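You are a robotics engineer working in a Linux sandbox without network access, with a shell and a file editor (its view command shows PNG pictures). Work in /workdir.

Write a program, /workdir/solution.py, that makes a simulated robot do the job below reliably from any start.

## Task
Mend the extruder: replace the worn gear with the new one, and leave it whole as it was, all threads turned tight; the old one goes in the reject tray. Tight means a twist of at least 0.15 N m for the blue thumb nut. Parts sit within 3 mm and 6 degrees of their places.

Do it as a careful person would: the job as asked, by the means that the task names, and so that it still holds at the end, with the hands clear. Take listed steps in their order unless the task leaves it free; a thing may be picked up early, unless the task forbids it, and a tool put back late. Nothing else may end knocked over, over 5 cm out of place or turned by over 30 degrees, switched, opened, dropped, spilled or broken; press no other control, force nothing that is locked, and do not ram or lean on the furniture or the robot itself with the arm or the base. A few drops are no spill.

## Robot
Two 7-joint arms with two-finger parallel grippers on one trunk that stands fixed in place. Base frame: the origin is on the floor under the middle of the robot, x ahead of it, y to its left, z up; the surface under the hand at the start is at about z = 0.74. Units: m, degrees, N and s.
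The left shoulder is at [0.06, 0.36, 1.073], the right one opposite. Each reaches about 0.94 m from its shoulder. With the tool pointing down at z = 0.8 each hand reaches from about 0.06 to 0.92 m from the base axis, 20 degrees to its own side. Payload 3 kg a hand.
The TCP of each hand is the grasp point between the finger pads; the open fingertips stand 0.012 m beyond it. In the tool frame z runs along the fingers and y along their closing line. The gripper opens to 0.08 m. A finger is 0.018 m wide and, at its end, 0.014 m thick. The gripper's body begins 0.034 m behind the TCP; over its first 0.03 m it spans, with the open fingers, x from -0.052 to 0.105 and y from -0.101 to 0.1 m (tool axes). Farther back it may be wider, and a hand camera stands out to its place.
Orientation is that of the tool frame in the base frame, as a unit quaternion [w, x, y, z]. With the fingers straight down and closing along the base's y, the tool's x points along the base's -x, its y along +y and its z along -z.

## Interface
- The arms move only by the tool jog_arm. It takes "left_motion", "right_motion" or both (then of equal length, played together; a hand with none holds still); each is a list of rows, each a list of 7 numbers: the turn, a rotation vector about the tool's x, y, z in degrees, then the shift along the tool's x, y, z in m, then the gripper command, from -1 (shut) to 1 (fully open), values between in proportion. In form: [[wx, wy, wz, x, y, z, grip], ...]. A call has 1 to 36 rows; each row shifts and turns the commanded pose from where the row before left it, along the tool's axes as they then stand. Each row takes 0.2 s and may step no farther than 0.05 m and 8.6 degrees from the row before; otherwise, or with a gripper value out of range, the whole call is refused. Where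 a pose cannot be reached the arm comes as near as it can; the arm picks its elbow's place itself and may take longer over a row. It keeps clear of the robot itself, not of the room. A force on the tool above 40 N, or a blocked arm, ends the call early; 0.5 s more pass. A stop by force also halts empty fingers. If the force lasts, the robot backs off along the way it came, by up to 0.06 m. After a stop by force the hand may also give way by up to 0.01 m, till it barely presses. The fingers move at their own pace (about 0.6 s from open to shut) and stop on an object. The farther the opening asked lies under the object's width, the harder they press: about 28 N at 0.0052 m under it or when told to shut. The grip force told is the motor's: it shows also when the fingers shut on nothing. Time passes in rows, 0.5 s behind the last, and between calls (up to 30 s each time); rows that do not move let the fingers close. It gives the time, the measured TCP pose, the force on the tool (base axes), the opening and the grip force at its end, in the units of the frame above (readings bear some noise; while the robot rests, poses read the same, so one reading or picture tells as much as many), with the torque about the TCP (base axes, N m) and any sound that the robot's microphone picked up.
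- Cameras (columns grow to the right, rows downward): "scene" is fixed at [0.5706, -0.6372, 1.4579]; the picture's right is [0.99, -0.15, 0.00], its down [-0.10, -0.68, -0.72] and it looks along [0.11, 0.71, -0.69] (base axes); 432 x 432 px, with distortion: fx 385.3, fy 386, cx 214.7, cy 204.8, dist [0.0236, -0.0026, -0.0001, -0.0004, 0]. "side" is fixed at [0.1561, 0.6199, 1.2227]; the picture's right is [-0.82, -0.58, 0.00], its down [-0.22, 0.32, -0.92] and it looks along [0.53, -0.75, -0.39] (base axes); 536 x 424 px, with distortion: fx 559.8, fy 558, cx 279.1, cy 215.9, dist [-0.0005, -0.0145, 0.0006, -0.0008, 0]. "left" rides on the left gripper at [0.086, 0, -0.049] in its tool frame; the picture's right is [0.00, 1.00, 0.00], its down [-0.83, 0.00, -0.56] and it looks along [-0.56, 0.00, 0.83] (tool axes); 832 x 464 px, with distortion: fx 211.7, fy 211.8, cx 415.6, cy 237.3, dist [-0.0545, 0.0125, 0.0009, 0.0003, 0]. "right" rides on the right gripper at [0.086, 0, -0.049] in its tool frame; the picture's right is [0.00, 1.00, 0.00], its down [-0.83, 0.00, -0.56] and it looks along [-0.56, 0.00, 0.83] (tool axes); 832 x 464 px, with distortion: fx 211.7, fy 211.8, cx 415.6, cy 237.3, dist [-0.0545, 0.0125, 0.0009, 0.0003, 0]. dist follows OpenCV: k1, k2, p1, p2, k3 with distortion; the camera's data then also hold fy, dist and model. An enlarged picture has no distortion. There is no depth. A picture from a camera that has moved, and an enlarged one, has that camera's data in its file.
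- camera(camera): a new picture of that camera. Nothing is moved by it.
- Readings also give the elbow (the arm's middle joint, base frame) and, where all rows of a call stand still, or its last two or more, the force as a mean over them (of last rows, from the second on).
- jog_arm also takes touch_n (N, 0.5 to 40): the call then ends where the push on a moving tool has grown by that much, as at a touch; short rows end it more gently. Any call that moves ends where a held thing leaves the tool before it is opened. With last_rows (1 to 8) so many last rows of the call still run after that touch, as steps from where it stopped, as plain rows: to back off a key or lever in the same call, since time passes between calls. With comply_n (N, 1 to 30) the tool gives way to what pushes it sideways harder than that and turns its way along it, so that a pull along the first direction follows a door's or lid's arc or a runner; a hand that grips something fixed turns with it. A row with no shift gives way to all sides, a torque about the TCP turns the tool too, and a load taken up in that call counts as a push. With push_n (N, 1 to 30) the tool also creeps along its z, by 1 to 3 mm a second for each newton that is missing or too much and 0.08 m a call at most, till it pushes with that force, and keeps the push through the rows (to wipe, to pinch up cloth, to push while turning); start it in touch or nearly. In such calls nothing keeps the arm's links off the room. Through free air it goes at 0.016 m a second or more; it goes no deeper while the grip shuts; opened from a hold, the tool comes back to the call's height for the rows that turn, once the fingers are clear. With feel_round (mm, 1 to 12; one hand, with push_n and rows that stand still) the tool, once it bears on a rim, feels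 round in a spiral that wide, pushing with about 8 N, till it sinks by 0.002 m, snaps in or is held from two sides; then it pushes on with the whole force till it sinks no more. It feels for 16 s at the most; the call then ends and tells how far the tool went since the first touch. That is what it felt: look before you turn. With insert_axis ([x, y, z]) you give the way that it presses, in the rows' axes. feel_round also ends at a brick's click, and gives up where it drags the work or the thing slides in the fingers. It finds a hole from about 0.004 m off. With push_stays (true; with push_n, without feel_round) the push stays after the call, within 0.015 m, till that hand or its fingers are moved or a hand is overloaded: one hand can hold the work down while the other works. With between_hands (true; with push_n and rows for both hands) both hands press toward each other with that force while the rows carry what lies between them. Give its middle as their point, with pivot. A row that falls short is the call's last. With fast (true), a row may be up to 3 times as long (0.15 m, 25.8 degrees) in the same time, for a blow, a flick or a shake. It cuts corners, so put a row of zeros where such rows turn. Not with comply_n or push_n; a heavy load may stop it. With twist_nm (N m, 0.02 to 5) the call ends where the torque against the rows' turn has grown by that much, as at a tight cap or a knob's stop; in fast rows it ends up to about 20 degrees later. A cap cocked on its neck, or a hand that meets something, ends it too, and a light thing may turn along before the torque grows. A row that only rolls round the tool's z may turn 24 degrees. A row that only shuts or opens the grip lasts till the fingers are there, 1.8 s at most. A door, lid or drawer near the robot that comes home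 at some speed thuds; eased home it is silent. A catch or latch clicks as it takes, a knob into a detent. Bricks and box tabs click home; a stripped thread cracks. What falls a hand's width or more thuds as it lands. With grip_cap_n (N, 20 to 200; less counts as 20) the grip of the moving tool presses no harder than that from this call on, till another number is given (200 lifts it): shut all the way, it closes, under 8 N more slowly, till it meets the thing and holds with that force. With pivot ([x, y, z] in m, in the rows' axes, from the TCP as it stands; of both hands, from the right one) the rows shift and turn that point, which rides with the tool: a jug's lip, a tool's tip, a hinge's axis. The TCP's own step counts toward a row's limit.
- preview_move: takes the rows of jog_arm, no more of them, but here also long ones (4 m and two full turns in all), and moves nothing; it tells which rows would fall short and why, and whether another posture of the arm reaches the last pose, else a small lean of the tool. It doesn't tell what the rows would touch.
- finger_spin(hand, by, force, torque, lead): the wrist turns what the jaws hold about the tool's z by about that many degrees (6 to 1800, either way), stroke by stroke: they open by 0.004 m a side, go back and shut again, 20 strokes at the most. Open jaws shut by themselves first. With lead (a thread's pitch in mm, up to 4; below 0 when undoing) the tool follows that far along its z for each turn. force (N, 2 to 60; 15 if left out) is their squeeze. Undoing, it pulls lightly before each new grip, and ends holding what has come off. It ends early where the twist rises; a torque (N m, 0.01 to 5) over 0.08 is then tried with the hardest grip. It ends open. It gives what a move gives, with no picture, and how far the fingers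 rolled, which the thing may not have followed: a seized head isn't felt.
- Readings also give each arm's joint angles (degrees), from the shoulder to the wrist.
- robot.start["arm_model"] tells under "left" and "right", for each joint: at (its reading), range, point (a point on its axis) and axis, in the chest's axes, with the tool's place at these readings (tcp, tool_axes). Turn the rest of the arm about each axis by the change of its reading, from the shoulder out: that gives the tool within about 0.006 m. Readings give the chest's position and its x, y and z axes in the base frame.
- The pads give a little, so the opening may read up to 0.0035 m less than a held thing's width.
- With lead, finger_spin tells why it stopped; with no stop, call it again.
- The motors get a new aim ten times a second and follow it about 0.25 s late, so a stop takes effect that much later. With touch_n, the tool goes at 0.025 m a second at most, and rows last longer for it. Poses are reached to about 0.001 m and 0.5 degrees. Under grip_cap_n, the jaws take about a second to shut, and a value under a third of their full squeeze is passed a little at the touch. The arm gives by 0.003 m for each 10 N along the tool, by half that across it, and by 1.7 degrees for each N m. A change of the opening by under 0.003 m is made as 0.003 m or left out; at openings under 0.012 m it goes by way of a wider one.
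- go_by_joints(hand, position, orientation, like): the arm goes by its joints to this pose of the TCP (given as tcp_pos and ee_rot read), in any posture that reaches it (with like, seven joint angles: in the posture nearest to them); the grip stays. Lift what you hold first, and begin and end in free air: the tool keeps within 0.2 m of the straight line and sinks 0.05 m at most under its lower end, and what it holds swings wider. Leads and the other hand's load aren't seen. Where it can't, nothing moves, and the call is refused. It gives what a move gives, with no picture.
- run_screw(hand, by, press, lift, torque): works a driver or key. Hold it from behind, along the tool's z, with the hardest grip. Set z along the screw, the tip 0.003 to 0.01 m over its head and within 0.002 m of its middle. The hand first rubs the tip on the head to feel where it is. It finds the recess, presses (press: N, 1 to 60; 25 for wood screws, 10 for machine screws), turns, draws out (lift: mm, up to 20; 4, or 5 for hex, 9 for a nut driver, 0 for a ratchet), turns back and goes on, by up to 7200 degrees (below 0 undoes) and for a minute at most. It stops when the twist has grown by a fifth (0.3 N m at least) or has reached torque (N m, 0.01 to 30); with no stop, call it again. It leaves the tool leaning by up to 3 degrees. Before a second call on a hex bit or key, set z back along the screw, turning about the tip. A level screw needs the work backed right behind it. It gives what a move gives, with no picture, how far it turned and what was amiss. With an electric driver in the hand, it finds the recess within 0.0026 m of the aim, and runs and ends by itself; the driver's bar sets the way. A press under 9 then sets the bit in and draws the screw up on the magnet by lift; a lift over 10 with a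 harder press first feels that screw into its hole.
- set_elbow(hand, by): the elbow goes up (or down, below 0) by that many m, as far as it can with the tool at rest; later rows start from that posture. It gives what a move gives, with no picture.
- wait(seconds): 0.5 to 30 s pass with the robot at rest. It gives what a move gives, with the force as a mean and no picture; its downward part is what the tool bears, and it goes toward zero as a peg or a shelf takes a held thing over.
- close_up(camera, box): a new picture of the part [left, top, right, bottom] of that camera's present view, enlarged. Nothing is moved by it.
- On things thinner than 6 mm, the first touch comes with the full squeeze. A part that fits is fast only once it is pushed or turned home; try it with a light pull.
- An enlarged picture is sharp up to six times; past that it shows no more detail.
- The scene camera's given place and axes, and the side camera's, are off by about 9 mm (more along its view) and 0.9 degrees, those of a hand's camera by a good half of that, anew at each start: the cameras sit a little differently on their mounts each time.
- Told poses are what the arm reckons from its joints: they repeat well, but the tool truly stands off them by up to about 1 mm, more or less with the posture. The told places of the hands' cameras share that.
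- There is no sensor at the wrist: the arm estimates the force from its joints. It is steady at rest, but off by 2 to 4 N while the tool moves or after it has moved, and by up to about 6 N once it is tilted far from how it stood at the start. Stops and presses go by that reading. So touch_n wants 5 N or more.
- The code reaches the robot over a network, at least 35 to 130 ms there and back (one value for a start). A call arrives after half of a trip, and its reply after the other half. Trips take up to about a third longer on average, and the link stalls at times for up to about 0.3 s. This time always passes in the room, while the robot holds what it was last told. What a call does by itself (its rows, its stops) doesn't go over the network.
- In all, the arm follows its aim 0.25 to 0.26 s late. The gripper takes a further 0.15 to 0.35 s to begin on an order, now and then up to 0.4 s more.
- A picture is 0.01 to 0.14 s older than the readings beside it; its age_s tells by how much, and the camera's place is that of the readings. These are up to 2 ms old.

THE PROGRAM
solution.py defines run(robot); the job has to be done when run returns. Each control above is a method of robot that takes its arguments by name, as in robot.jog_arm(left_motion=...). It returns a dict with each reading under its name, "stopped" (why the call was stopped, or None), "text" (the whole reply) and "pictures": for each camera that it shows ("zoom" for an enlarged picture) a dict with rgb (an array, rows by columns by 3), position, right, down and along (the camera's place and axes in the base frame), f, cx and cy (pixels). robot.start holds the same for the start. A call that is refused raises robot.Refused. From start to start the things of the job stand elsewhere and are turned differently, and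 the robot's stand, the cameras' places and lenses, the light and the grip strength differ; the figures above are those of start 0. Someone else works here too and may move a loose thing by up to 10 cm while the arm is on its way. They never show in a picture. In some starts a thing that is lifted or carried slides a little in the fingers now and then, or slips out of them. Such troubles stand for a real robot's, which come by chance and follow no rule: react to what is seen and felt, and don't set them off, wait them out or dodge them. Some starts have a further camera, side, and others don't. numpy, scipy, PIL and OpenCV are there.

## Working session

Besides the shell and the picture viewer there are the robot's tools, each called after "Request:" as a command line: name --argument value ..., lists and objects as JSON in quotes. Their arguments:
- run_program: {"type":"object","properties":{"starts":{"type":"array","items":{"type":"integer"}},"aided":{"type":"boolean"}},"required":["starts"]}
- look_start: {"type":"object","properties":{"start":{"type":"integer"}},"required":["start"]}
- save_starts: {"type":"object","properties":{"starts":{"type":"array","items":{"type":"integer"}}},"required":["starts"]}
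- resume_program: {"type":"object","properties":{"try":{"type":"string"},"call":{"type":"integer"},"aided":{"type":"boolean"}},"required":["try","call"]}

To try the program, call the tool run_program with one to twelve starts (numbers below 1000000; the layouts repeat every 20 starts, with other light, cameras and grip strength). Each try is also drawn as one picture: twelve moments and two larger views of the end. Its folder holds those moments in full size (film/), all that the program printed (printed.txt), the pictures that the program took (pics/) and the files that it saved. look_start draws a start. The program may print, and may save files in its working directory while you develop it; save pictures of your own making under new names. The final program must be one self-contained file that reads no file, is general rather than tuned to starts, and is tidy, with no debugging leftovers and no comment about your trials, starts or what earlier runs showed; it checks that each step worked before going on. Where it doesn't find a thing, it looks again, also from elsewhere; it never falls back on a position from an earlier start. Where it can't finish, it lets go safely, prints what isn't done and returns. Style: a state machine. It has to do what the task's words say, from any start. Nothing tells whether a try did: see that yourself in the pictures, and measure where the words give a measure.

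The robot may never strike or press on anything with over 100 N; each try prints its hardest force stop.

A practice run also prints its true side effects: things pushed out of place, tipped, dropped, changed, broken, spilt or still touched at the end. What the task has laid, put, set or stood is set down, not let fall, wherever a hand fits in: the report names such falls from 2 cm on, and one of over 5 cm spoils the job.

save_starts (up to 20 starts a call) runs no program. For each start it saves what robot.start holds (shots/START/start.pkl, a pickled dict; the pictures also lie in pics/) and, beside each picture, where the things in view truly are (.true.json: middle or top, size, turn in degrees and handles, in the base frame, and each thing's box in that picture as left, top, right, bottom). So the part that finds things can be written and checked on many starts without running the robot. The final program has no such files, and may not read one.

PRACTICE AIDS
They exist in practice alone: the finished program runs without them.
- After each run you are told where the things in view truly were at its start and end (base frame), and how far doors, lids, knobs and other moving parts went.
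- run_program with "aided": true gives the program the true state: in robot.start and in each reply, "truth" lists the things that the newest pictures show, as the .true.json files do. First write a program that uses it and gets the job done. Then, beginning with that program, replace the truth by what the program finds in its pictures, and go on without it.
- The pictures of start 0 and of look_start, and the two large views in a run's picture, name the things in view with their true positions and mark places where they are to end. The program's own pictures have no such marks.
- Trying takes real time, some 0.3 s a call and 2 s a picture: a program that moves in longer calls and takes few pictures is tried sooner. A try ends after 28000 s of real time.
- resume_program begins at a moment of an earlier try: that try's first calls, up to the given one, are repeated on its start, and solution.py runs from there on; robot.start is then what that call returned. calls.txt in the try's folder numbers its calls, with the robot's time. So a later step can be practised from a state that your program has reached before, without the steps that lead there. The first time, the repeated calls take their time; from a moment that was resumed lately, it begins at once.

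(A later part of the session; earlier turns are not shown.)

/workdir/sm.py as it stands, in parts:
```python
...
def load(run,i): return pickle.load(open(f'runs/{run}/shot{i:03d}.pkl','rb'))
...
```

```bash
cd /workdir; ls; ls runs; cat lib0.py; cat ex3.py; cat sm.py; cat mont.py
```

```text
ex1.py
ex2.py
ex3.py
lib0.py
mont.py
my
pics
runs
shots
sm.py
solution.py
start0
002_start0
003_start0
004_start0
005_start0
006_start0
007_start0
008_start0
009_start0
009_start8
010_start0
010_start8
011_start1
011_start10
011_start11
011_start13
011_start17
011_start2
011_start3
011_start4
011_start5
011_start6
011_start7
011_start9
import numpy as np, pickle
from scipy.spatial.transform import Rotation as Rot
from PIL import Image
np.set_printoptions(precision=4,suppress=True,linewidth=200)
DOWN = np.array([[-1.,0,0],[0,1,0],[0,0,-1]])
def rz(d): return Rot.from_euler('z', d, degrees=True).as_matrix()
def ry(d): return Rot.from_euler('y', d, degrees=True).as_matrix()
def rx(d): return Rot.from_euler('x', d, degrees=True).as_matrix()
def q2m(q): return Rot.from_quat([q[1],q[2],q[3],q[0]]).as_matrix()
def gv(w): return float(np.clip(w/0.04-1,-1,1))
class Arm:
    def __init__(s, robot, hand):
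        s.r=robot; s.h=hand; s.last=robot.start; s.grip=gv(s.last[hand+'_opening'])
    @property
    def p(s): return np.array(s.last[s.h+'_tcp_pos'])
    @property
    def R(s): return q2m(s.last[s.h+'_ee_rot'])
    def rows(s,p,R,step=0.04,ang=8):
        p0,R0=s.p,s.R
        rv=Rot.from_matrix(R0.T@R).as_rotvec(degrees=True)
        n=max(1,int(np.ceil(max(np.linalg.norm(p-p0)/step,np.linalg.norm(rv)/ang))))
        out=[]; Rc=R0
        for i in range(n):
            out.append([*(rv/n),*(Rc.T@(p-p0)/n),s.grip])
            Rc=Rc@Rot.from_rotvec(rv/n,degrees=True).as_matrix()
        return [[float(v) for v in r] for r in out]
    def jog(s,rows,**k):
        s.last=s.r.jog_arm(**{s.h+'_motion':rows},**k); return s.last
    def still(s,n=2): return [[0,0,0,0,0,0,s.grip]]*n
    def move(s,p,R,step=0.04,settle=2,**k):
        rows=s.rows(np.array(p,float),R,step)+s.still(settle)
        for i in range(0,len(rows),36): s.jog(rows[i:i+36],**k)
        return s.last
    def dz(s,d,n=1,settle=2,**k):
        return s.jog([[0,0,0,0,0,d/n,s.grip]]*n+s.still(settle),**k)
    def setgrip(s,w,**k):
        s.grip=gv(w); return s.jog(s.still(3),**k)
    def log(s,tag=''):
        r=s.last;h=s.h
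        rv=Rot.from_matrix(s.R@DOWN.T).as_euler('zyx',degrees=True)
        keys=('time_s','_tcp_pos','_ee_rot','_wrist_force','_moment','_opening','_finger_force','_joint','_elbow','chest','joints allow')
        extra=[l for l in r['text'].split('\n') if not any(k in l.split(':')[0] for k in keys)]
        extra=[e for e in extra if 'mean force' not in e and 'stopped' not in e]
        print(tag,'t',r['time_s'],s.p,np.round(rv,1),'F',r[h+'_wrist_force'],'M',r[h+'_moment'],'op',r[h+'_opening'],r[h+'_finger_force'],'stop',(r['stopped'] or '')[:60],extra)
def truth(r,names=None):
    for t in r.get('truth',[]):
        if names is None or any(n in t['name'] for n in names): print('    T',t['name'],t.get('centre'),t.get('yaw'),t.get('tilt'))
import json
RL=rz(-90)@DOWN
RR=rz(90)@DOWN
LOG=[]
def roll_rows(L,deg,lead=0,step=24):
    n=int(np.ceil(abs(deg)/step))
    return [[0,0,deg/n,0,0,lead*deg/360/n,L.grip]]*n
def tr(r,name,near=None):
    c=[t for t in r['truth'] if t['name']==name]
    if near is not None: c.sort(key=lambda t:np.linalg.norm(np.array(t['centre'])[:2]-near[:2]))
    return np.array(c[0]['centre']) if c else None
def zoom(L,p,half,tag):
    R=L.R; cam=L.p+R@np.array([0.086,0,-0.049]); d=R.T@(np.array(p)-cam)
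    z=d@[-0.56,0,0.83]; u=415.6+211.7*d[1]/z; v=237.3+211.7*(d@[-0.83,0,-0.56])/z
    h=211.7*half/z; w=h*1.79
    box=[int(max(0,u-w)),int(max(0,v-h)),int(min(832,u+w)),int(min(464,v+h))]
    r=L.r.close_up(camera=L.h,box=box); keep(L,r,'zoom',tag); return r
def wide(L,tag):
    r=L.r.camera(camera=L.h); keep(L,r,L.h,tag); return r
def keep(L,r,key,tag):
    L.last={**L.last,**r}
    d=dict(r['pictures'][key]); d.update(tag=tag,hand=L.h,tcp=L.p,R=L.R,opening=L.last[L.h+'_opening'],truth=r.get('truth'))
    LOG.append(d); pickle.dump(d,open('shot%03d.pkl'%len(LOG),'wb'))
def fine(L,p,R,step=0.04):
    L.move(p,R,step,settle=0)
    for i in range(2):
        if np.linalg.norm(L.p-p)<0.0004: break
        L.move(p,R,settle=0)
def grip(L,w):
    L.grip=gv(w); L.jog(L.still(1))
def setdown(L,xy,h,w,name,R=RL,z0=0.748):
    L.move([*xy,0.885],R,settle=0); L.log('over '+name)
    L.move([*xy,z0+h+0.004],R,settle=0)
    L.dz(0.008,4,0,touch_n=5); L.log('set '+name)
    grip(L,w+0.012)
    L.dz(-0.04,1,0); r=zoom(L,[*xy,0.755],0.03 if name!='extruder cover' else 0.07,'parked '+name); truth(r,[name])
    L.move([*xy,0.885],R,settle=0)
def pick(L,name,xy,h,w):
    L.grip=gv(w+0.016)
    L.move([*xy,0.885],RL,settle=0)
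    L.move([*xy,0.80],RL,settle=0)
    r=zoom(L,[*xy,0.755],0.03 if name!='extruder cover' else 0.07,'pick '+name)
    p=tr(r,name,np.array(xy))
    fine(L,np.array([p[0],p[1],0.748+h]),RL,0.02)
    grip(L,0); L.log('picked '+name)
    L.move([*p[:2],0.885],RL,settle=0); L.log('lifted'); truth(L.last,[name])

class Lost(Exception): pass
_jog=Arm.jog
def jog(s,rows,**k):
    r=_jog(s,rows,**k)
    if r['stopped'] and 'as much as was asked' not in r['stopped'] and 'torque grew' not in r['stopped']:
        print('!!! STOP',r['time_s'],r['stopped']); s.log('!!!')
        if 'left' in r['stopped'].split(':')[-1] or 'leave' in r['stopped'] or 'slip' in r['stopped']: raise Lost(s)
    return r
Arm.jog=jog
def rel(L,name):
    p=tr(L.last,name,L.p); t=[t for t in L.last['truth'] if t['name']==name and np.allclose(t['centre'],p)][0]
    print('   inhand',name,(p-L.p)*1000,t['yaw'],t['tilt']); return p-L.p
def put(L,name,target,h,ztop,z,w,rng,mag):
    r=zoom(L,target*[1,1,0]+[0,0,0.84],0.065,'before '+name); d=rel(L,name)
    a=rng.uniform(0,6.28); off=mag*np.array([np.cos(a),np.sin(a),0])
    fine(L,target*[1,1,0]-d*[1,1,0]+off+[0,0,ztop+h+0.003],RL); print('   offset',off*1000); L.log('above '+name)
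    d=L.p[2]-z+0.004
    L.dz(d,max(1,int(d/0.004)),0,touch_n=8); L.log('insert'); truth(L.last,[name,'body'])
    if L.p[2]>z+0.003:
        L.jog(L.still(4),push_n=10,feel_round=4); L.log('FEEL'); truth(L.last,[name,'body'])
        d=L.p[2]-z+0.004
        L.dz(d,max(1,int(d/0.004)),0,touch_n=8); L.log('insert2'); truth(L.last,[name,'body'])
def station(L,c):
    L.move(c+[0,0,0.90],RL,0.03,settle=1); r=zoom(L,c+[0,0,0.83],0.065,'station')
    return tr(r,'extruder body')*[1,1,0]
def run(robot):
    try: job(robot)
    except Lost as e:
        L=e.args[0]; robot.wait(seconds=2); L.grip=1; L.move(L.p*[1,1,0]+[0,0,0.97],L.R); r=wide(L,'lost'); truth(r)
        robot.camera(camera='scene')
def job(robot):
    rng=np.random.default_rng(int(robot.start['left_tcp_pos'][0]*1e4))
    mag=rng.choice([0.001,0.0015,0.002,0.0025,0.003]); print('MAG',mag)
    L=Arm(robot,'left'); Rr=Arm(robot,'right')
    r=Rr.move([0.45,-0.40,1.10],DOWN,settle=0); L.last=r
    L.move([0.62,0.12,1.02],DOWN,settle=0)
    r=wide(L,'survey')
    c=tr(r,'extruder body')*[1,1,0]; tray=tr(r,'reject tray'); ng=tr(r,'new gear')
    for yaw,off in ((30,[0,0,0.90]),(-90,[0.04,0.03,0.95]),(-210,[0,0,0.90]),(-90,[0,0,0.90])):
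        L.move(c+off,rz(yaw)@DOWN,settle=1)
        r=zoom(L,c+[0,0,0.83],0.065,'cal')
        c=tr(r,'extruder body')*[1,1,0]
    ng=tr(wide(L,'wide'),'new gear') if tr(L.last,'new gear') is not None else ng
    taken=[(ng[:2],0.01,0.01),(c[:2]+[-0.075,0.24],0.005,0.005)]
    spots={}
    for name,hx,hy in (('extruder cover',0.018,0.058),('feed wheel',0.015,0.015),('n0',0.012,0.012),('n1',0.012,0.012),('ball bearing',0.011,0.011)):
        cand=[c[:2]+[x,y] for y in np.arange(0.13,0.36-hy,0.01) for x in np.arange(-0.11,0.071,0.01)]
        cand=[p for p in cand if p[1]-hy>c[1]+0.10 and all(abs(p[0]-q[0])>hx+qx+0.035 or abs(p[1]-q[1])>hy+qy+0.02 for q,qx,qy in taken)]
        spots[name]=cand[0]; taken.append((cand[0],hx,hy))
    wy=rng.choice([0,15]); RW=rz(-90+wy)@DOWN; print('wheel yaw',wy)
    L.grip=gv(0.046); fine(L,c+[0,0,0.854],RW,0.02); grip(L,0); L.log('wheel')
    L.dz(-0.016,8,0); L.log('pulled'); L.move(c+[0,0,0.885],RL,settle=0); zoom(L,L.p-[0,0,0.02],0.04,'held wheel'); rel(L,'feed wheel')
    setdown(L,spots['feed wheel'],0.013,0.030,'feed wheel')
    for k,s in enumerate((1,-1)):
        L.grip=gv(0.034)
        c=station(L,c)
        n=c+[0,0.046*s,0]
        L.move(n+[0,0,0.87],RL,settle=0); L.jog(roll_rows(L,120))
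        fine(L,n+[0,0,0.8478],rz(-210)@DOWN,0.02)
        for i in range(9):
            L.grip=-1; rows=L.still(1)+roll_rows(L,-288,0.0008)
            if i<4:
                L.grip=gv(0.034); rows+=L.still(1)+roll_rows(L,288); L.jog(rows)
            else:
                L.jog(rows); z=L.p[2]; L.dz(-0.003,2,0); L.log('pull %d'%i)
                if L.p[2]-z>0.0015: break
                L.jog([[0,0,0,0,0,0.003,-1]]+[[0,0,0,0,0,0,gv(0.034)]]+[[0,0,24,0,0,0,gv(0.034)]]*12)
        L.move(n+[0,0,0.885],L.R,settle=0); L.jog(roll_rows(L,168)); L.move(n+[0,0,0.885],RL,settle=0)
        r=zoom(L,L.p-[0,0,0.02],0.04,'held nut'); rel(L,'blue thumb nut')
        setdown(L,spots['n%d'%k],0.0138,0.024,'blue thumb nut')
    for name,z,w,h in (('extruder cover',0.839,0.036,0.013),('ball bearing',0.831,0.022,0.013)):
        L.grip=gv(w+0.014)
        c=station(L,c)
        fine(L,c+[0,0,z],RL,0.02); grip(L,0); L.log(name)
        L.move(c+[0,0,0.885],RL,0.01,settle=0); r=zoom(L,L.p-[0,0,0.02],0.04 if w<0.03 else 0.07,'held '+name); rel(L,name)
        setdown(L,spots[name],h,w,name)
    c=station(L,c)
    L.move(c+[0,0.24,0.95],RL,settle=0); wide(L,'all parked'); L.move(c+[0,0.32,0.95],RL,settle=0)
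    Rr.last=L.last; Rr.grip=gv(0.032)
    Rr.move(c+[0,0,0.90],RR,settle=1); r=zoom(Rr,c+[0,0,0.83],0.065,'station')
    fine(Rr,c+[0,0,0.8225],RR,0.02); grip(Rr,0); Rr.log('worn')
    Rr.move(c+[0,0,0.885],RR,0.01,settle=0); r=zoom(Rr,Rr.p-[0,0,0.02],0.04,'held worn'); rel(Rr,'worn gear')
    Rr.move([tray[0],tray[1],0.885],RR,settle=0); tray=tr(wide(Rr,'tray'),'reject tray')
    setdown(Rr,tray[:2],0.0205,0.018,'worn gear',RR,0.752)
    Rr.move([0.45,-0.40,1.10],RR,settle=0); L.last=Rr.last
    c=station(L,c)
    for name,xy,z,w,h in (('new gear',ng[:2],0.8225,0.018,0.0205),('ball bearing',spots['ball bearing'],0.831,0.022,0.013),('extruder cover',spots['extruder cover'],0.839,0.036,0.013)):
        pick(L,name,xy,h,w)
        if 'cover' in name: L.move(c+[-0.06,0,0.89],RL,settle=0); zoom(L,c+[-0.02,0,0.84],0.075,'aside')
        L.move(c+[0,0,0.885],RL,settle=0)
        put(L,name,c,h,0.851,z,w,rng,mag)
        grip(L,w+0.012); c=station(L,c); truth(L.last,[name,'body'])
    for k,s in enumerate((1,-1)):
        pick(L,'blue thumb nut',spots['n%d'%k],0.0138,0.024)
        n=c+[0,0.046*s,0]
        L.move(n+[0,0,0.875],RL,settle=0)
        put(L,'blue thumb nut',n,0.0138,0.842,0.8525,0.024,rng,mag)
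        L.jog(roll_rows(L,120,0.001)); L.log('first')
        L.grip=gv(0.034); L.jog(L.still(1)+roll_rows(L,-288)); tot=120
        for i in range(8):
            L.grip=-1; L.jog(L.still(1)); r=L.jog(roll_rows(L,288,0.001),twist_nm=0.35); L.log('roll'); truth(r,['nut'])
            if r['stopped']: break
            L.grip=gv(0.034); L.jog(L.still(1)+roll_rows(L,-288))
        for i in range(4): L.jog(roll_rows(L,6,0,3)); L.log('more'); truth(L.last,['nut'])
        grip(L,0.034); L.log('open'); L.dz(-0.03,1,0)
        y=Rot.from_matrix(L.R@DOWN.T).as_euler('zyx',degrees=True)[0]; y=y-360 if y>100 else y
        L.jog(roll_rows(L,y+90))
        c=station(L,c)
    pick(L,'feed wheel',spots['feed wheel'],0.013,0.03)
    L.move(c+[0,0,0.885],RL,settle=0)
    put(L,'feed wheel',c,0.013,0.851,0.854,0.03,rng,mag)
    for i in range(6): L.dz(0.002,1,0); L.log('press'); truth(L.last,['wheel'])
    for i in range(8):
        L.dz(-0.002,1,0); L.log('relax'); truth(L.last,['wheel'])
        if L.last['left_wrist_force'][2]<-4: break
    grip(L,0.045); station(L,c); truth(L.last)
import sys,pickle,glob,numpy as np
from PIL import Image, ImageDraw
def load(run,i): return pickle.load(open(f'runs/{run}/shot{i:03d}.pkl','rb'))
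def sheet(ims,tags,out,cols=3,scale=0.75,gamma=0.75):
    w=int(832*scale);h=int(464*scale)
    rows=(len(ims)+cols-1)//cols
    W=Image.new('RGB',(w*cols,h*rows))
    for k,(a,t) in enumerate(zip(ims,tags)):
        a=(255*(a/255.)**gamma).astype(np.uint8)
        i=Image.fromarray(a); i=i.resize((int(i.width*scale),int(i.height*scale)),Image.LANCZOS)
        W.paste(i,((k%cols)*w,(k//cols)*h))
        ImageDraw.Draw(W).text(((k%cols)*w+3,(k//cols)*h+3),t,fill=(255,255,0))
    W.save(out)
if __name__=='__main__':
    run=sys.argv[1]; idx=[int(a) for a in sys.argv[4:]]
    S=[load(run,i) for i in idx]
    sheet([s['rgb'][::-1,::-1] for s in S],[f"{i} {s['tag']}" for i,s in zip(idx,S)],'my/a.png',int(sys.argv[2]),float(sys.argv[3]))
import sys
from PIL import Image, ImageDraw
def mont(files,out,cols=2,rot=False,scale=1.0):
    ims=[Image.open(f).convert('RGB') for f in files]
    if rot: ims=[i.rotate(180) for i in ims]
    if scale!=1: ims=[i.resize((int(i.width*scale),int(i.height*scale)),Image.LANCZOS) for i in ims]
    w=max(i.width for i in ims);h=max(i.height for i in ims)
    rows=(len(ims)+cols-1)//cols
    W=Image.new('RGB',(w*cols,h*rows))
    for k,(i,f) in enumerate(zip(ims,files)):
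        W.paste(i,((k%cols)*w,(k//cols)*h))
        ImageDraw.Draw(W).text(((k%cols)*w+3,(k//cols)*h+3),'/'.join(f.split('/')[-3:]),fill=(255,255,0))
    W.save(out)
if __name__=='__main__':
    a=sys.argv[1:]
    mont(a[4:],a[0],int(a[1]),a[2]=='1',float(a[3]))
```

View /workdir/start0/pics/000_scene.png

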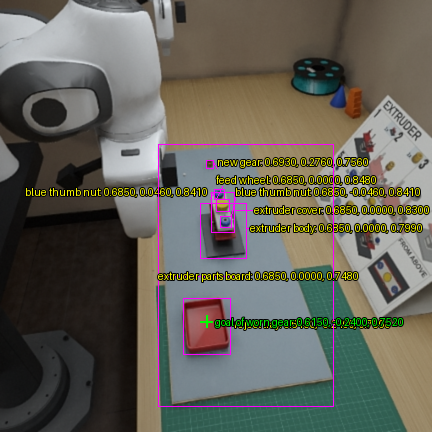

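```bash
cd /workdir; python3 - <<'E'
import pickle,glob
for f in sorted(glob.glob('runs/011_start1/shot*.pkl')):
    d=pickle.load(open(f,'rb')); print(f[-7:-4],d['tag'],d['hand'],d['tcp'].round(3),d['rgb'].shape,round(d['f']))
print(d.keys()); print(d['truth'])
E
python3 sm.py 011_start1 2 0.9 1 2 3 4 5 6
```

```text
001 survey left [0.62  0.121 1.02 ] (464, 832, 3) 212
002 cal left [0.585 0.049 0.899] (461, 832, 3) 499
003 cal left [0.625 0.081 0.95 ] (461, 832, 3) 709
004 cal left [0.586 0.05  0.899] (461, 832, 3) 499
005 cal left [0.586 0.05  0.9  ] (461, 832, 3) 501
006 wide left [0.586 0.05  0.9  ] (464, 832, 3) 212
007 held wheel left [0.586 0.05  0.884] (461, 832, 3) 582
008 parked feed wheel left [0.475 0.18  0.8  ] (461, 832, 3) 952
009 station left [0.585 0.049 0.9  ] (461, 832, 3) 501
010 held nut left [0.585 0.096 0.885] (461, 832, 3) 582
011 parked blue thumb nut left [0.545 0.18  0.805] (461, 832, 3) 993
012 station left [0.584 0.05  0.9  ] (461, 832, 3) 501
013 held nut left [0.584 0.004 0.885] (461, 832, 3) 582
014 parked blue thumb nut left [0.605 0.18  0.805] (461, 832, 3) 982
015 station left [0.585 0.05  0.9  ] (461, 832, 3) 499
016 held extruder cover left [0.585 0.05  0.885] (461, 832, 3) 328
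017 parked extruder cover left [0.575 0.35  0.8  ] (461, 832, 3) 395
018 station left [0.584 0.05  0.9  ] (461, 832, 3) 502
019 held ball bearing left [0.585 0.05  0.885] (461, 832, 3) 582
020 parked ball bearing left [0.475 0.23  0.801] (461, 832, 3) 962
021 station left [0.584 0.05  0.9  ] (461, 832, 3) 501
022 all parked left [0.585 0.291 0.951] (464, 832, 3) 212
023 station right [0.586 0.051 0.9  ] (461, 832, 3) 499
024 held worn right [0.585 0.049 0.885] (461, 832, 3) 582
025 tray right [ 0.556 -0.088  0.885] (464, 832, 3) 212
026 parked worn gear right [ 0.555 -0.089  0.812] (461, 832, 3) 1037
027 station left [0.585 0.05  0.901] (461, 832, 3) 501
028 pick new gear left [0.623 0.253 0.799] (461, 832, 3) 951
029 before new gear left [0.585 0.05  0.886] (461, 832, 3) 430
030 station left [0.585 0.05  0.897] (461, 832, 3) 493
031 pick ball bearing left [0.475 0.229 0.8  ] (461, 832, 3) 942
032 before ball bearing left [0.586 0.05  0.885] (461, 832, 3) 425
033 station left [0.585 0.05  0.897] (461, 832, 3) 491
034 pick extruder cover left [0.575 0.351 0.799] (461, 832, 3) 391
035 aside left [0.526 0.05  0.89 ] (461, 832, 3) 377
036 before extruder cover left [0.586 0.051 0.886] (461, 832, 3) 428
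037 station left [0.585 0.05  0.896] (461, 832, 3) 490
038 pick blue thumb nut left [0.545 0.179 0.8  ] (461, 832, 3) 942
039 before blue thumb nut left [0.586 0.096 0.874] (461, 832, 3) 393
040 station left [0.585 0.05  0.9  ] (461, 832, 3) 501
041 pick blue thumb nut left [0.606 0.18  0.801] (461, 832, 3) 961
042 before blue thumb nut left [0.589 0.009 0.874] (461, 832, 3) 396
043 station left [0.583 0.006 0.876] (461, 832, 3) 519
044 pick feed wheel left [0.583 0.006 0.876] (461, 832, 3) 1954
045 before feed wheel left [0.583 0.006 0.876] (461, 832, 3) 494
046 station left [0.582 0.006 0.863] (461, 832, 3) 486
dict_keys(['position', 'right', 'down', 'along', 'f', 'cx', 'cy', 'age_s', 'rgb', 'tag', 'hand', 'tcp', 'R', 'opening', 'truth'])
[{'name': 'new gear', 'centre': [0.588, 0.057, 0.81], 'size': [0.018, 0.018, 0.016], 'yaw': 96.0, 'tilt': 0, 'foot_top_z': [0.802, 0.818]}, {'name': 'ball bearing', 'centre': [0.588, 0.057, 0.821], 'size': [0.022, 0.022, 0.007], 'yaw': -99.0, 'tilt': 0, 'foot_top_z': [0.818, 0.825]}, {'name': 'extruder cover', 'centre': [0.588, 0.058, 0.83], 'size': [0.116, 0.036, 0.008], 'yaw': -102.0, 'tilt': 0, 'foot_top_z': [0.826, 0.834]}, {'name': 'blue thumb nut', 'centre': [0.597, 0.102, 0.841], 'size': [0.024, 0.024, 0.014], 'yaw': 156.0, 'tilt': 0, 'foot_top_z': [0.834, 0.848]}, {'name': 'blue thumb nut', 'centre': [0.579, 0.012, 0.841], 'size': [0.024, 0.024, 0.014], 'yaw': 163.0, 'tilt': 0, 'foot_top_z': [0.834, 0.848]}, {'name': 'feed wheel', 'centre': [0.475, 0.18, 0.755], 'size': [0.03, 0.03, 0.014], 'yaw': -89.0, 'tilt': 0, 'foot_top_z': [0.748, 0.762]}, {'name': 'worn gear', 'centre': [0.556, -0.089, 0.76], 'size': [0.018, 0.018, 0.016], 'yaw': -92.0, 'tilt': 0, 'foot_top_z': [0.752, 0.768]}, {'name': 'scrap', 'top': [0.556, -0.089, 0.752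], 'size': [0.094, 0.074], 'yaw': -175.0}, {'name': 'extruder body', 'centre': [0.588, 0.057, 0.799], 'size': [0.14, 0.09, 0.103], 'yaw': -101.0, 'tilt': 0, 'foot_top_z': [0.748, 0.851]}, {'name': 'extruder parts board', 'centre': [0.585, 0.05, 0.748], 'size': [0.74, 0.29, 0.016], 'yaw': -90.0, 'tilt': 0, 'foot_top_z': [0.74, 0.756]}, {'name': 'reject tray', 'centre': [0.556, -0.089, 0.76], 'size': [0.1, 0.08, 0.025], 'yaw': -175.0, 'tilt': 0, 'foot_top_z': [0.748, 0.773]}, {'name': 'extruder leaflet', 'centre': [0.896, 0.137, 0.873], 'size': [0.42, 0.193, 0.265], 'yaw': -84.0, 'tilt': 0, 'foot_top_z': [0.74, 1.005]}]
```

View /workdir/my/a.png

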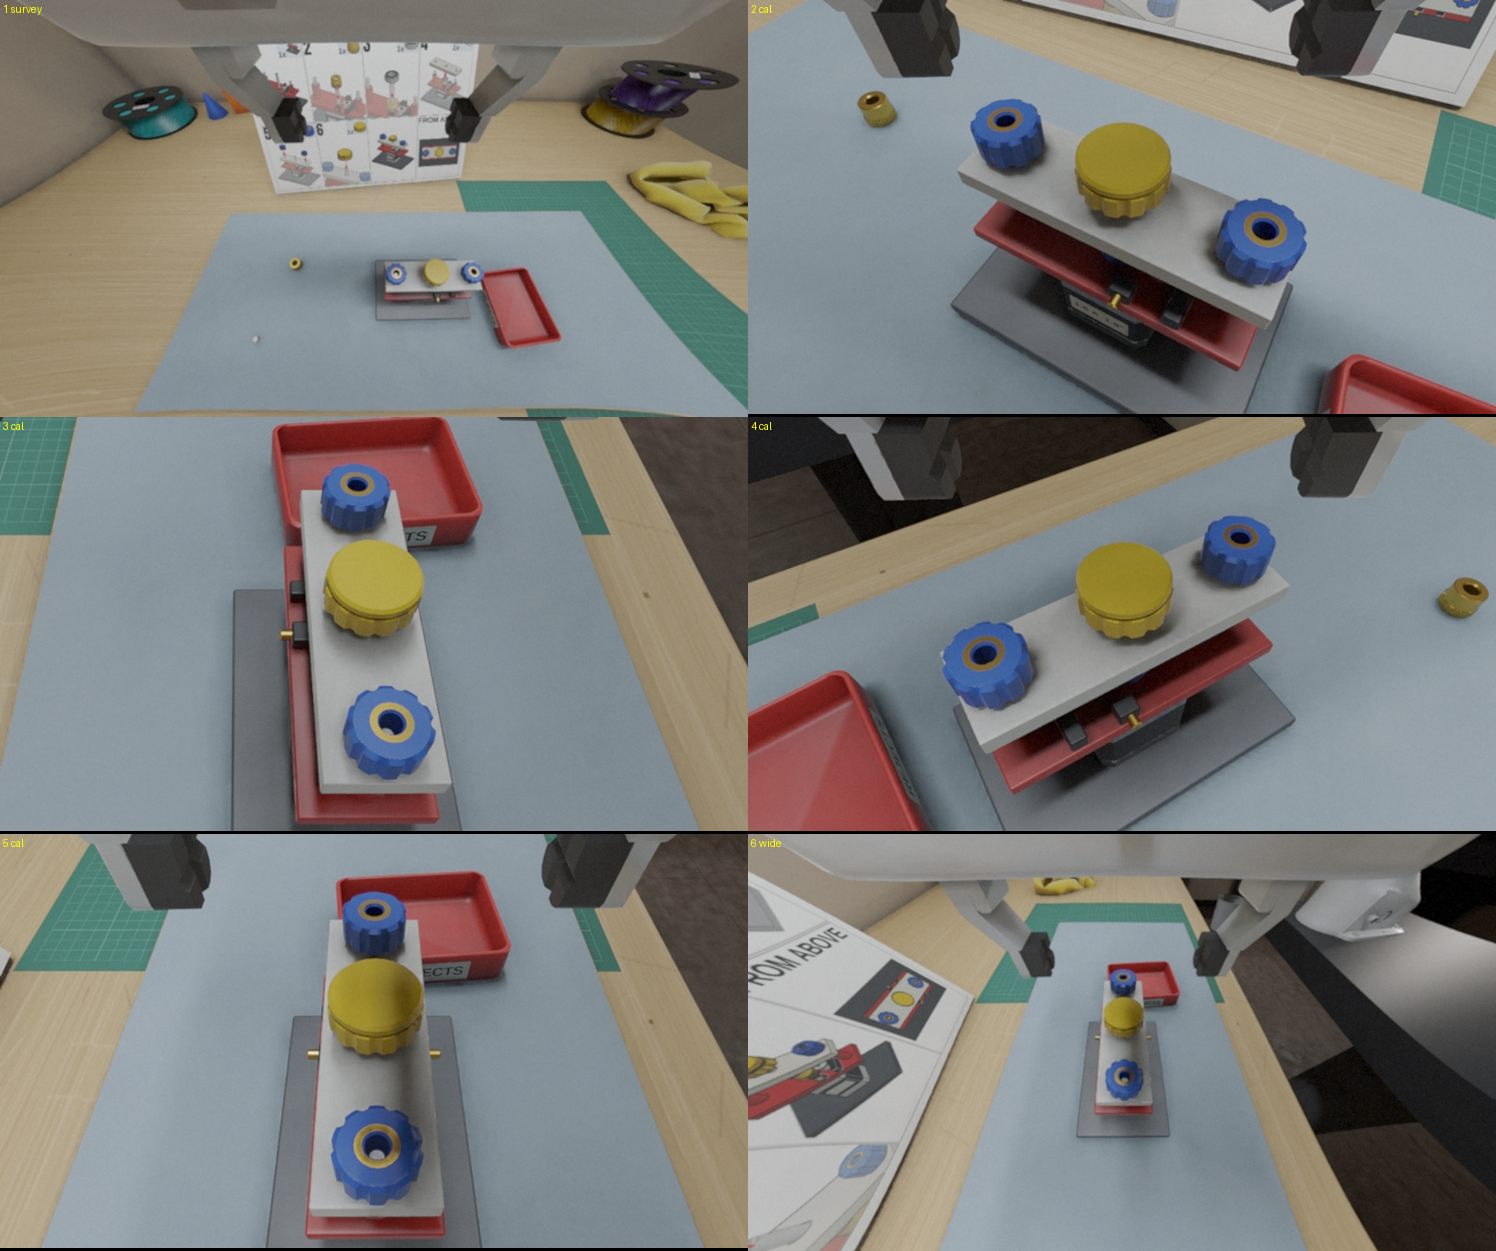

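```bash
cd /workdir; python3 sm.py 011_start1 2 0.9 7 9 10 15 16 18 19 21; cp my/a.png my/b.png; python3 sm.py 011_start1 2 0.9 23 24 27 29 32 35 36 39
```

```text
(no output)
```

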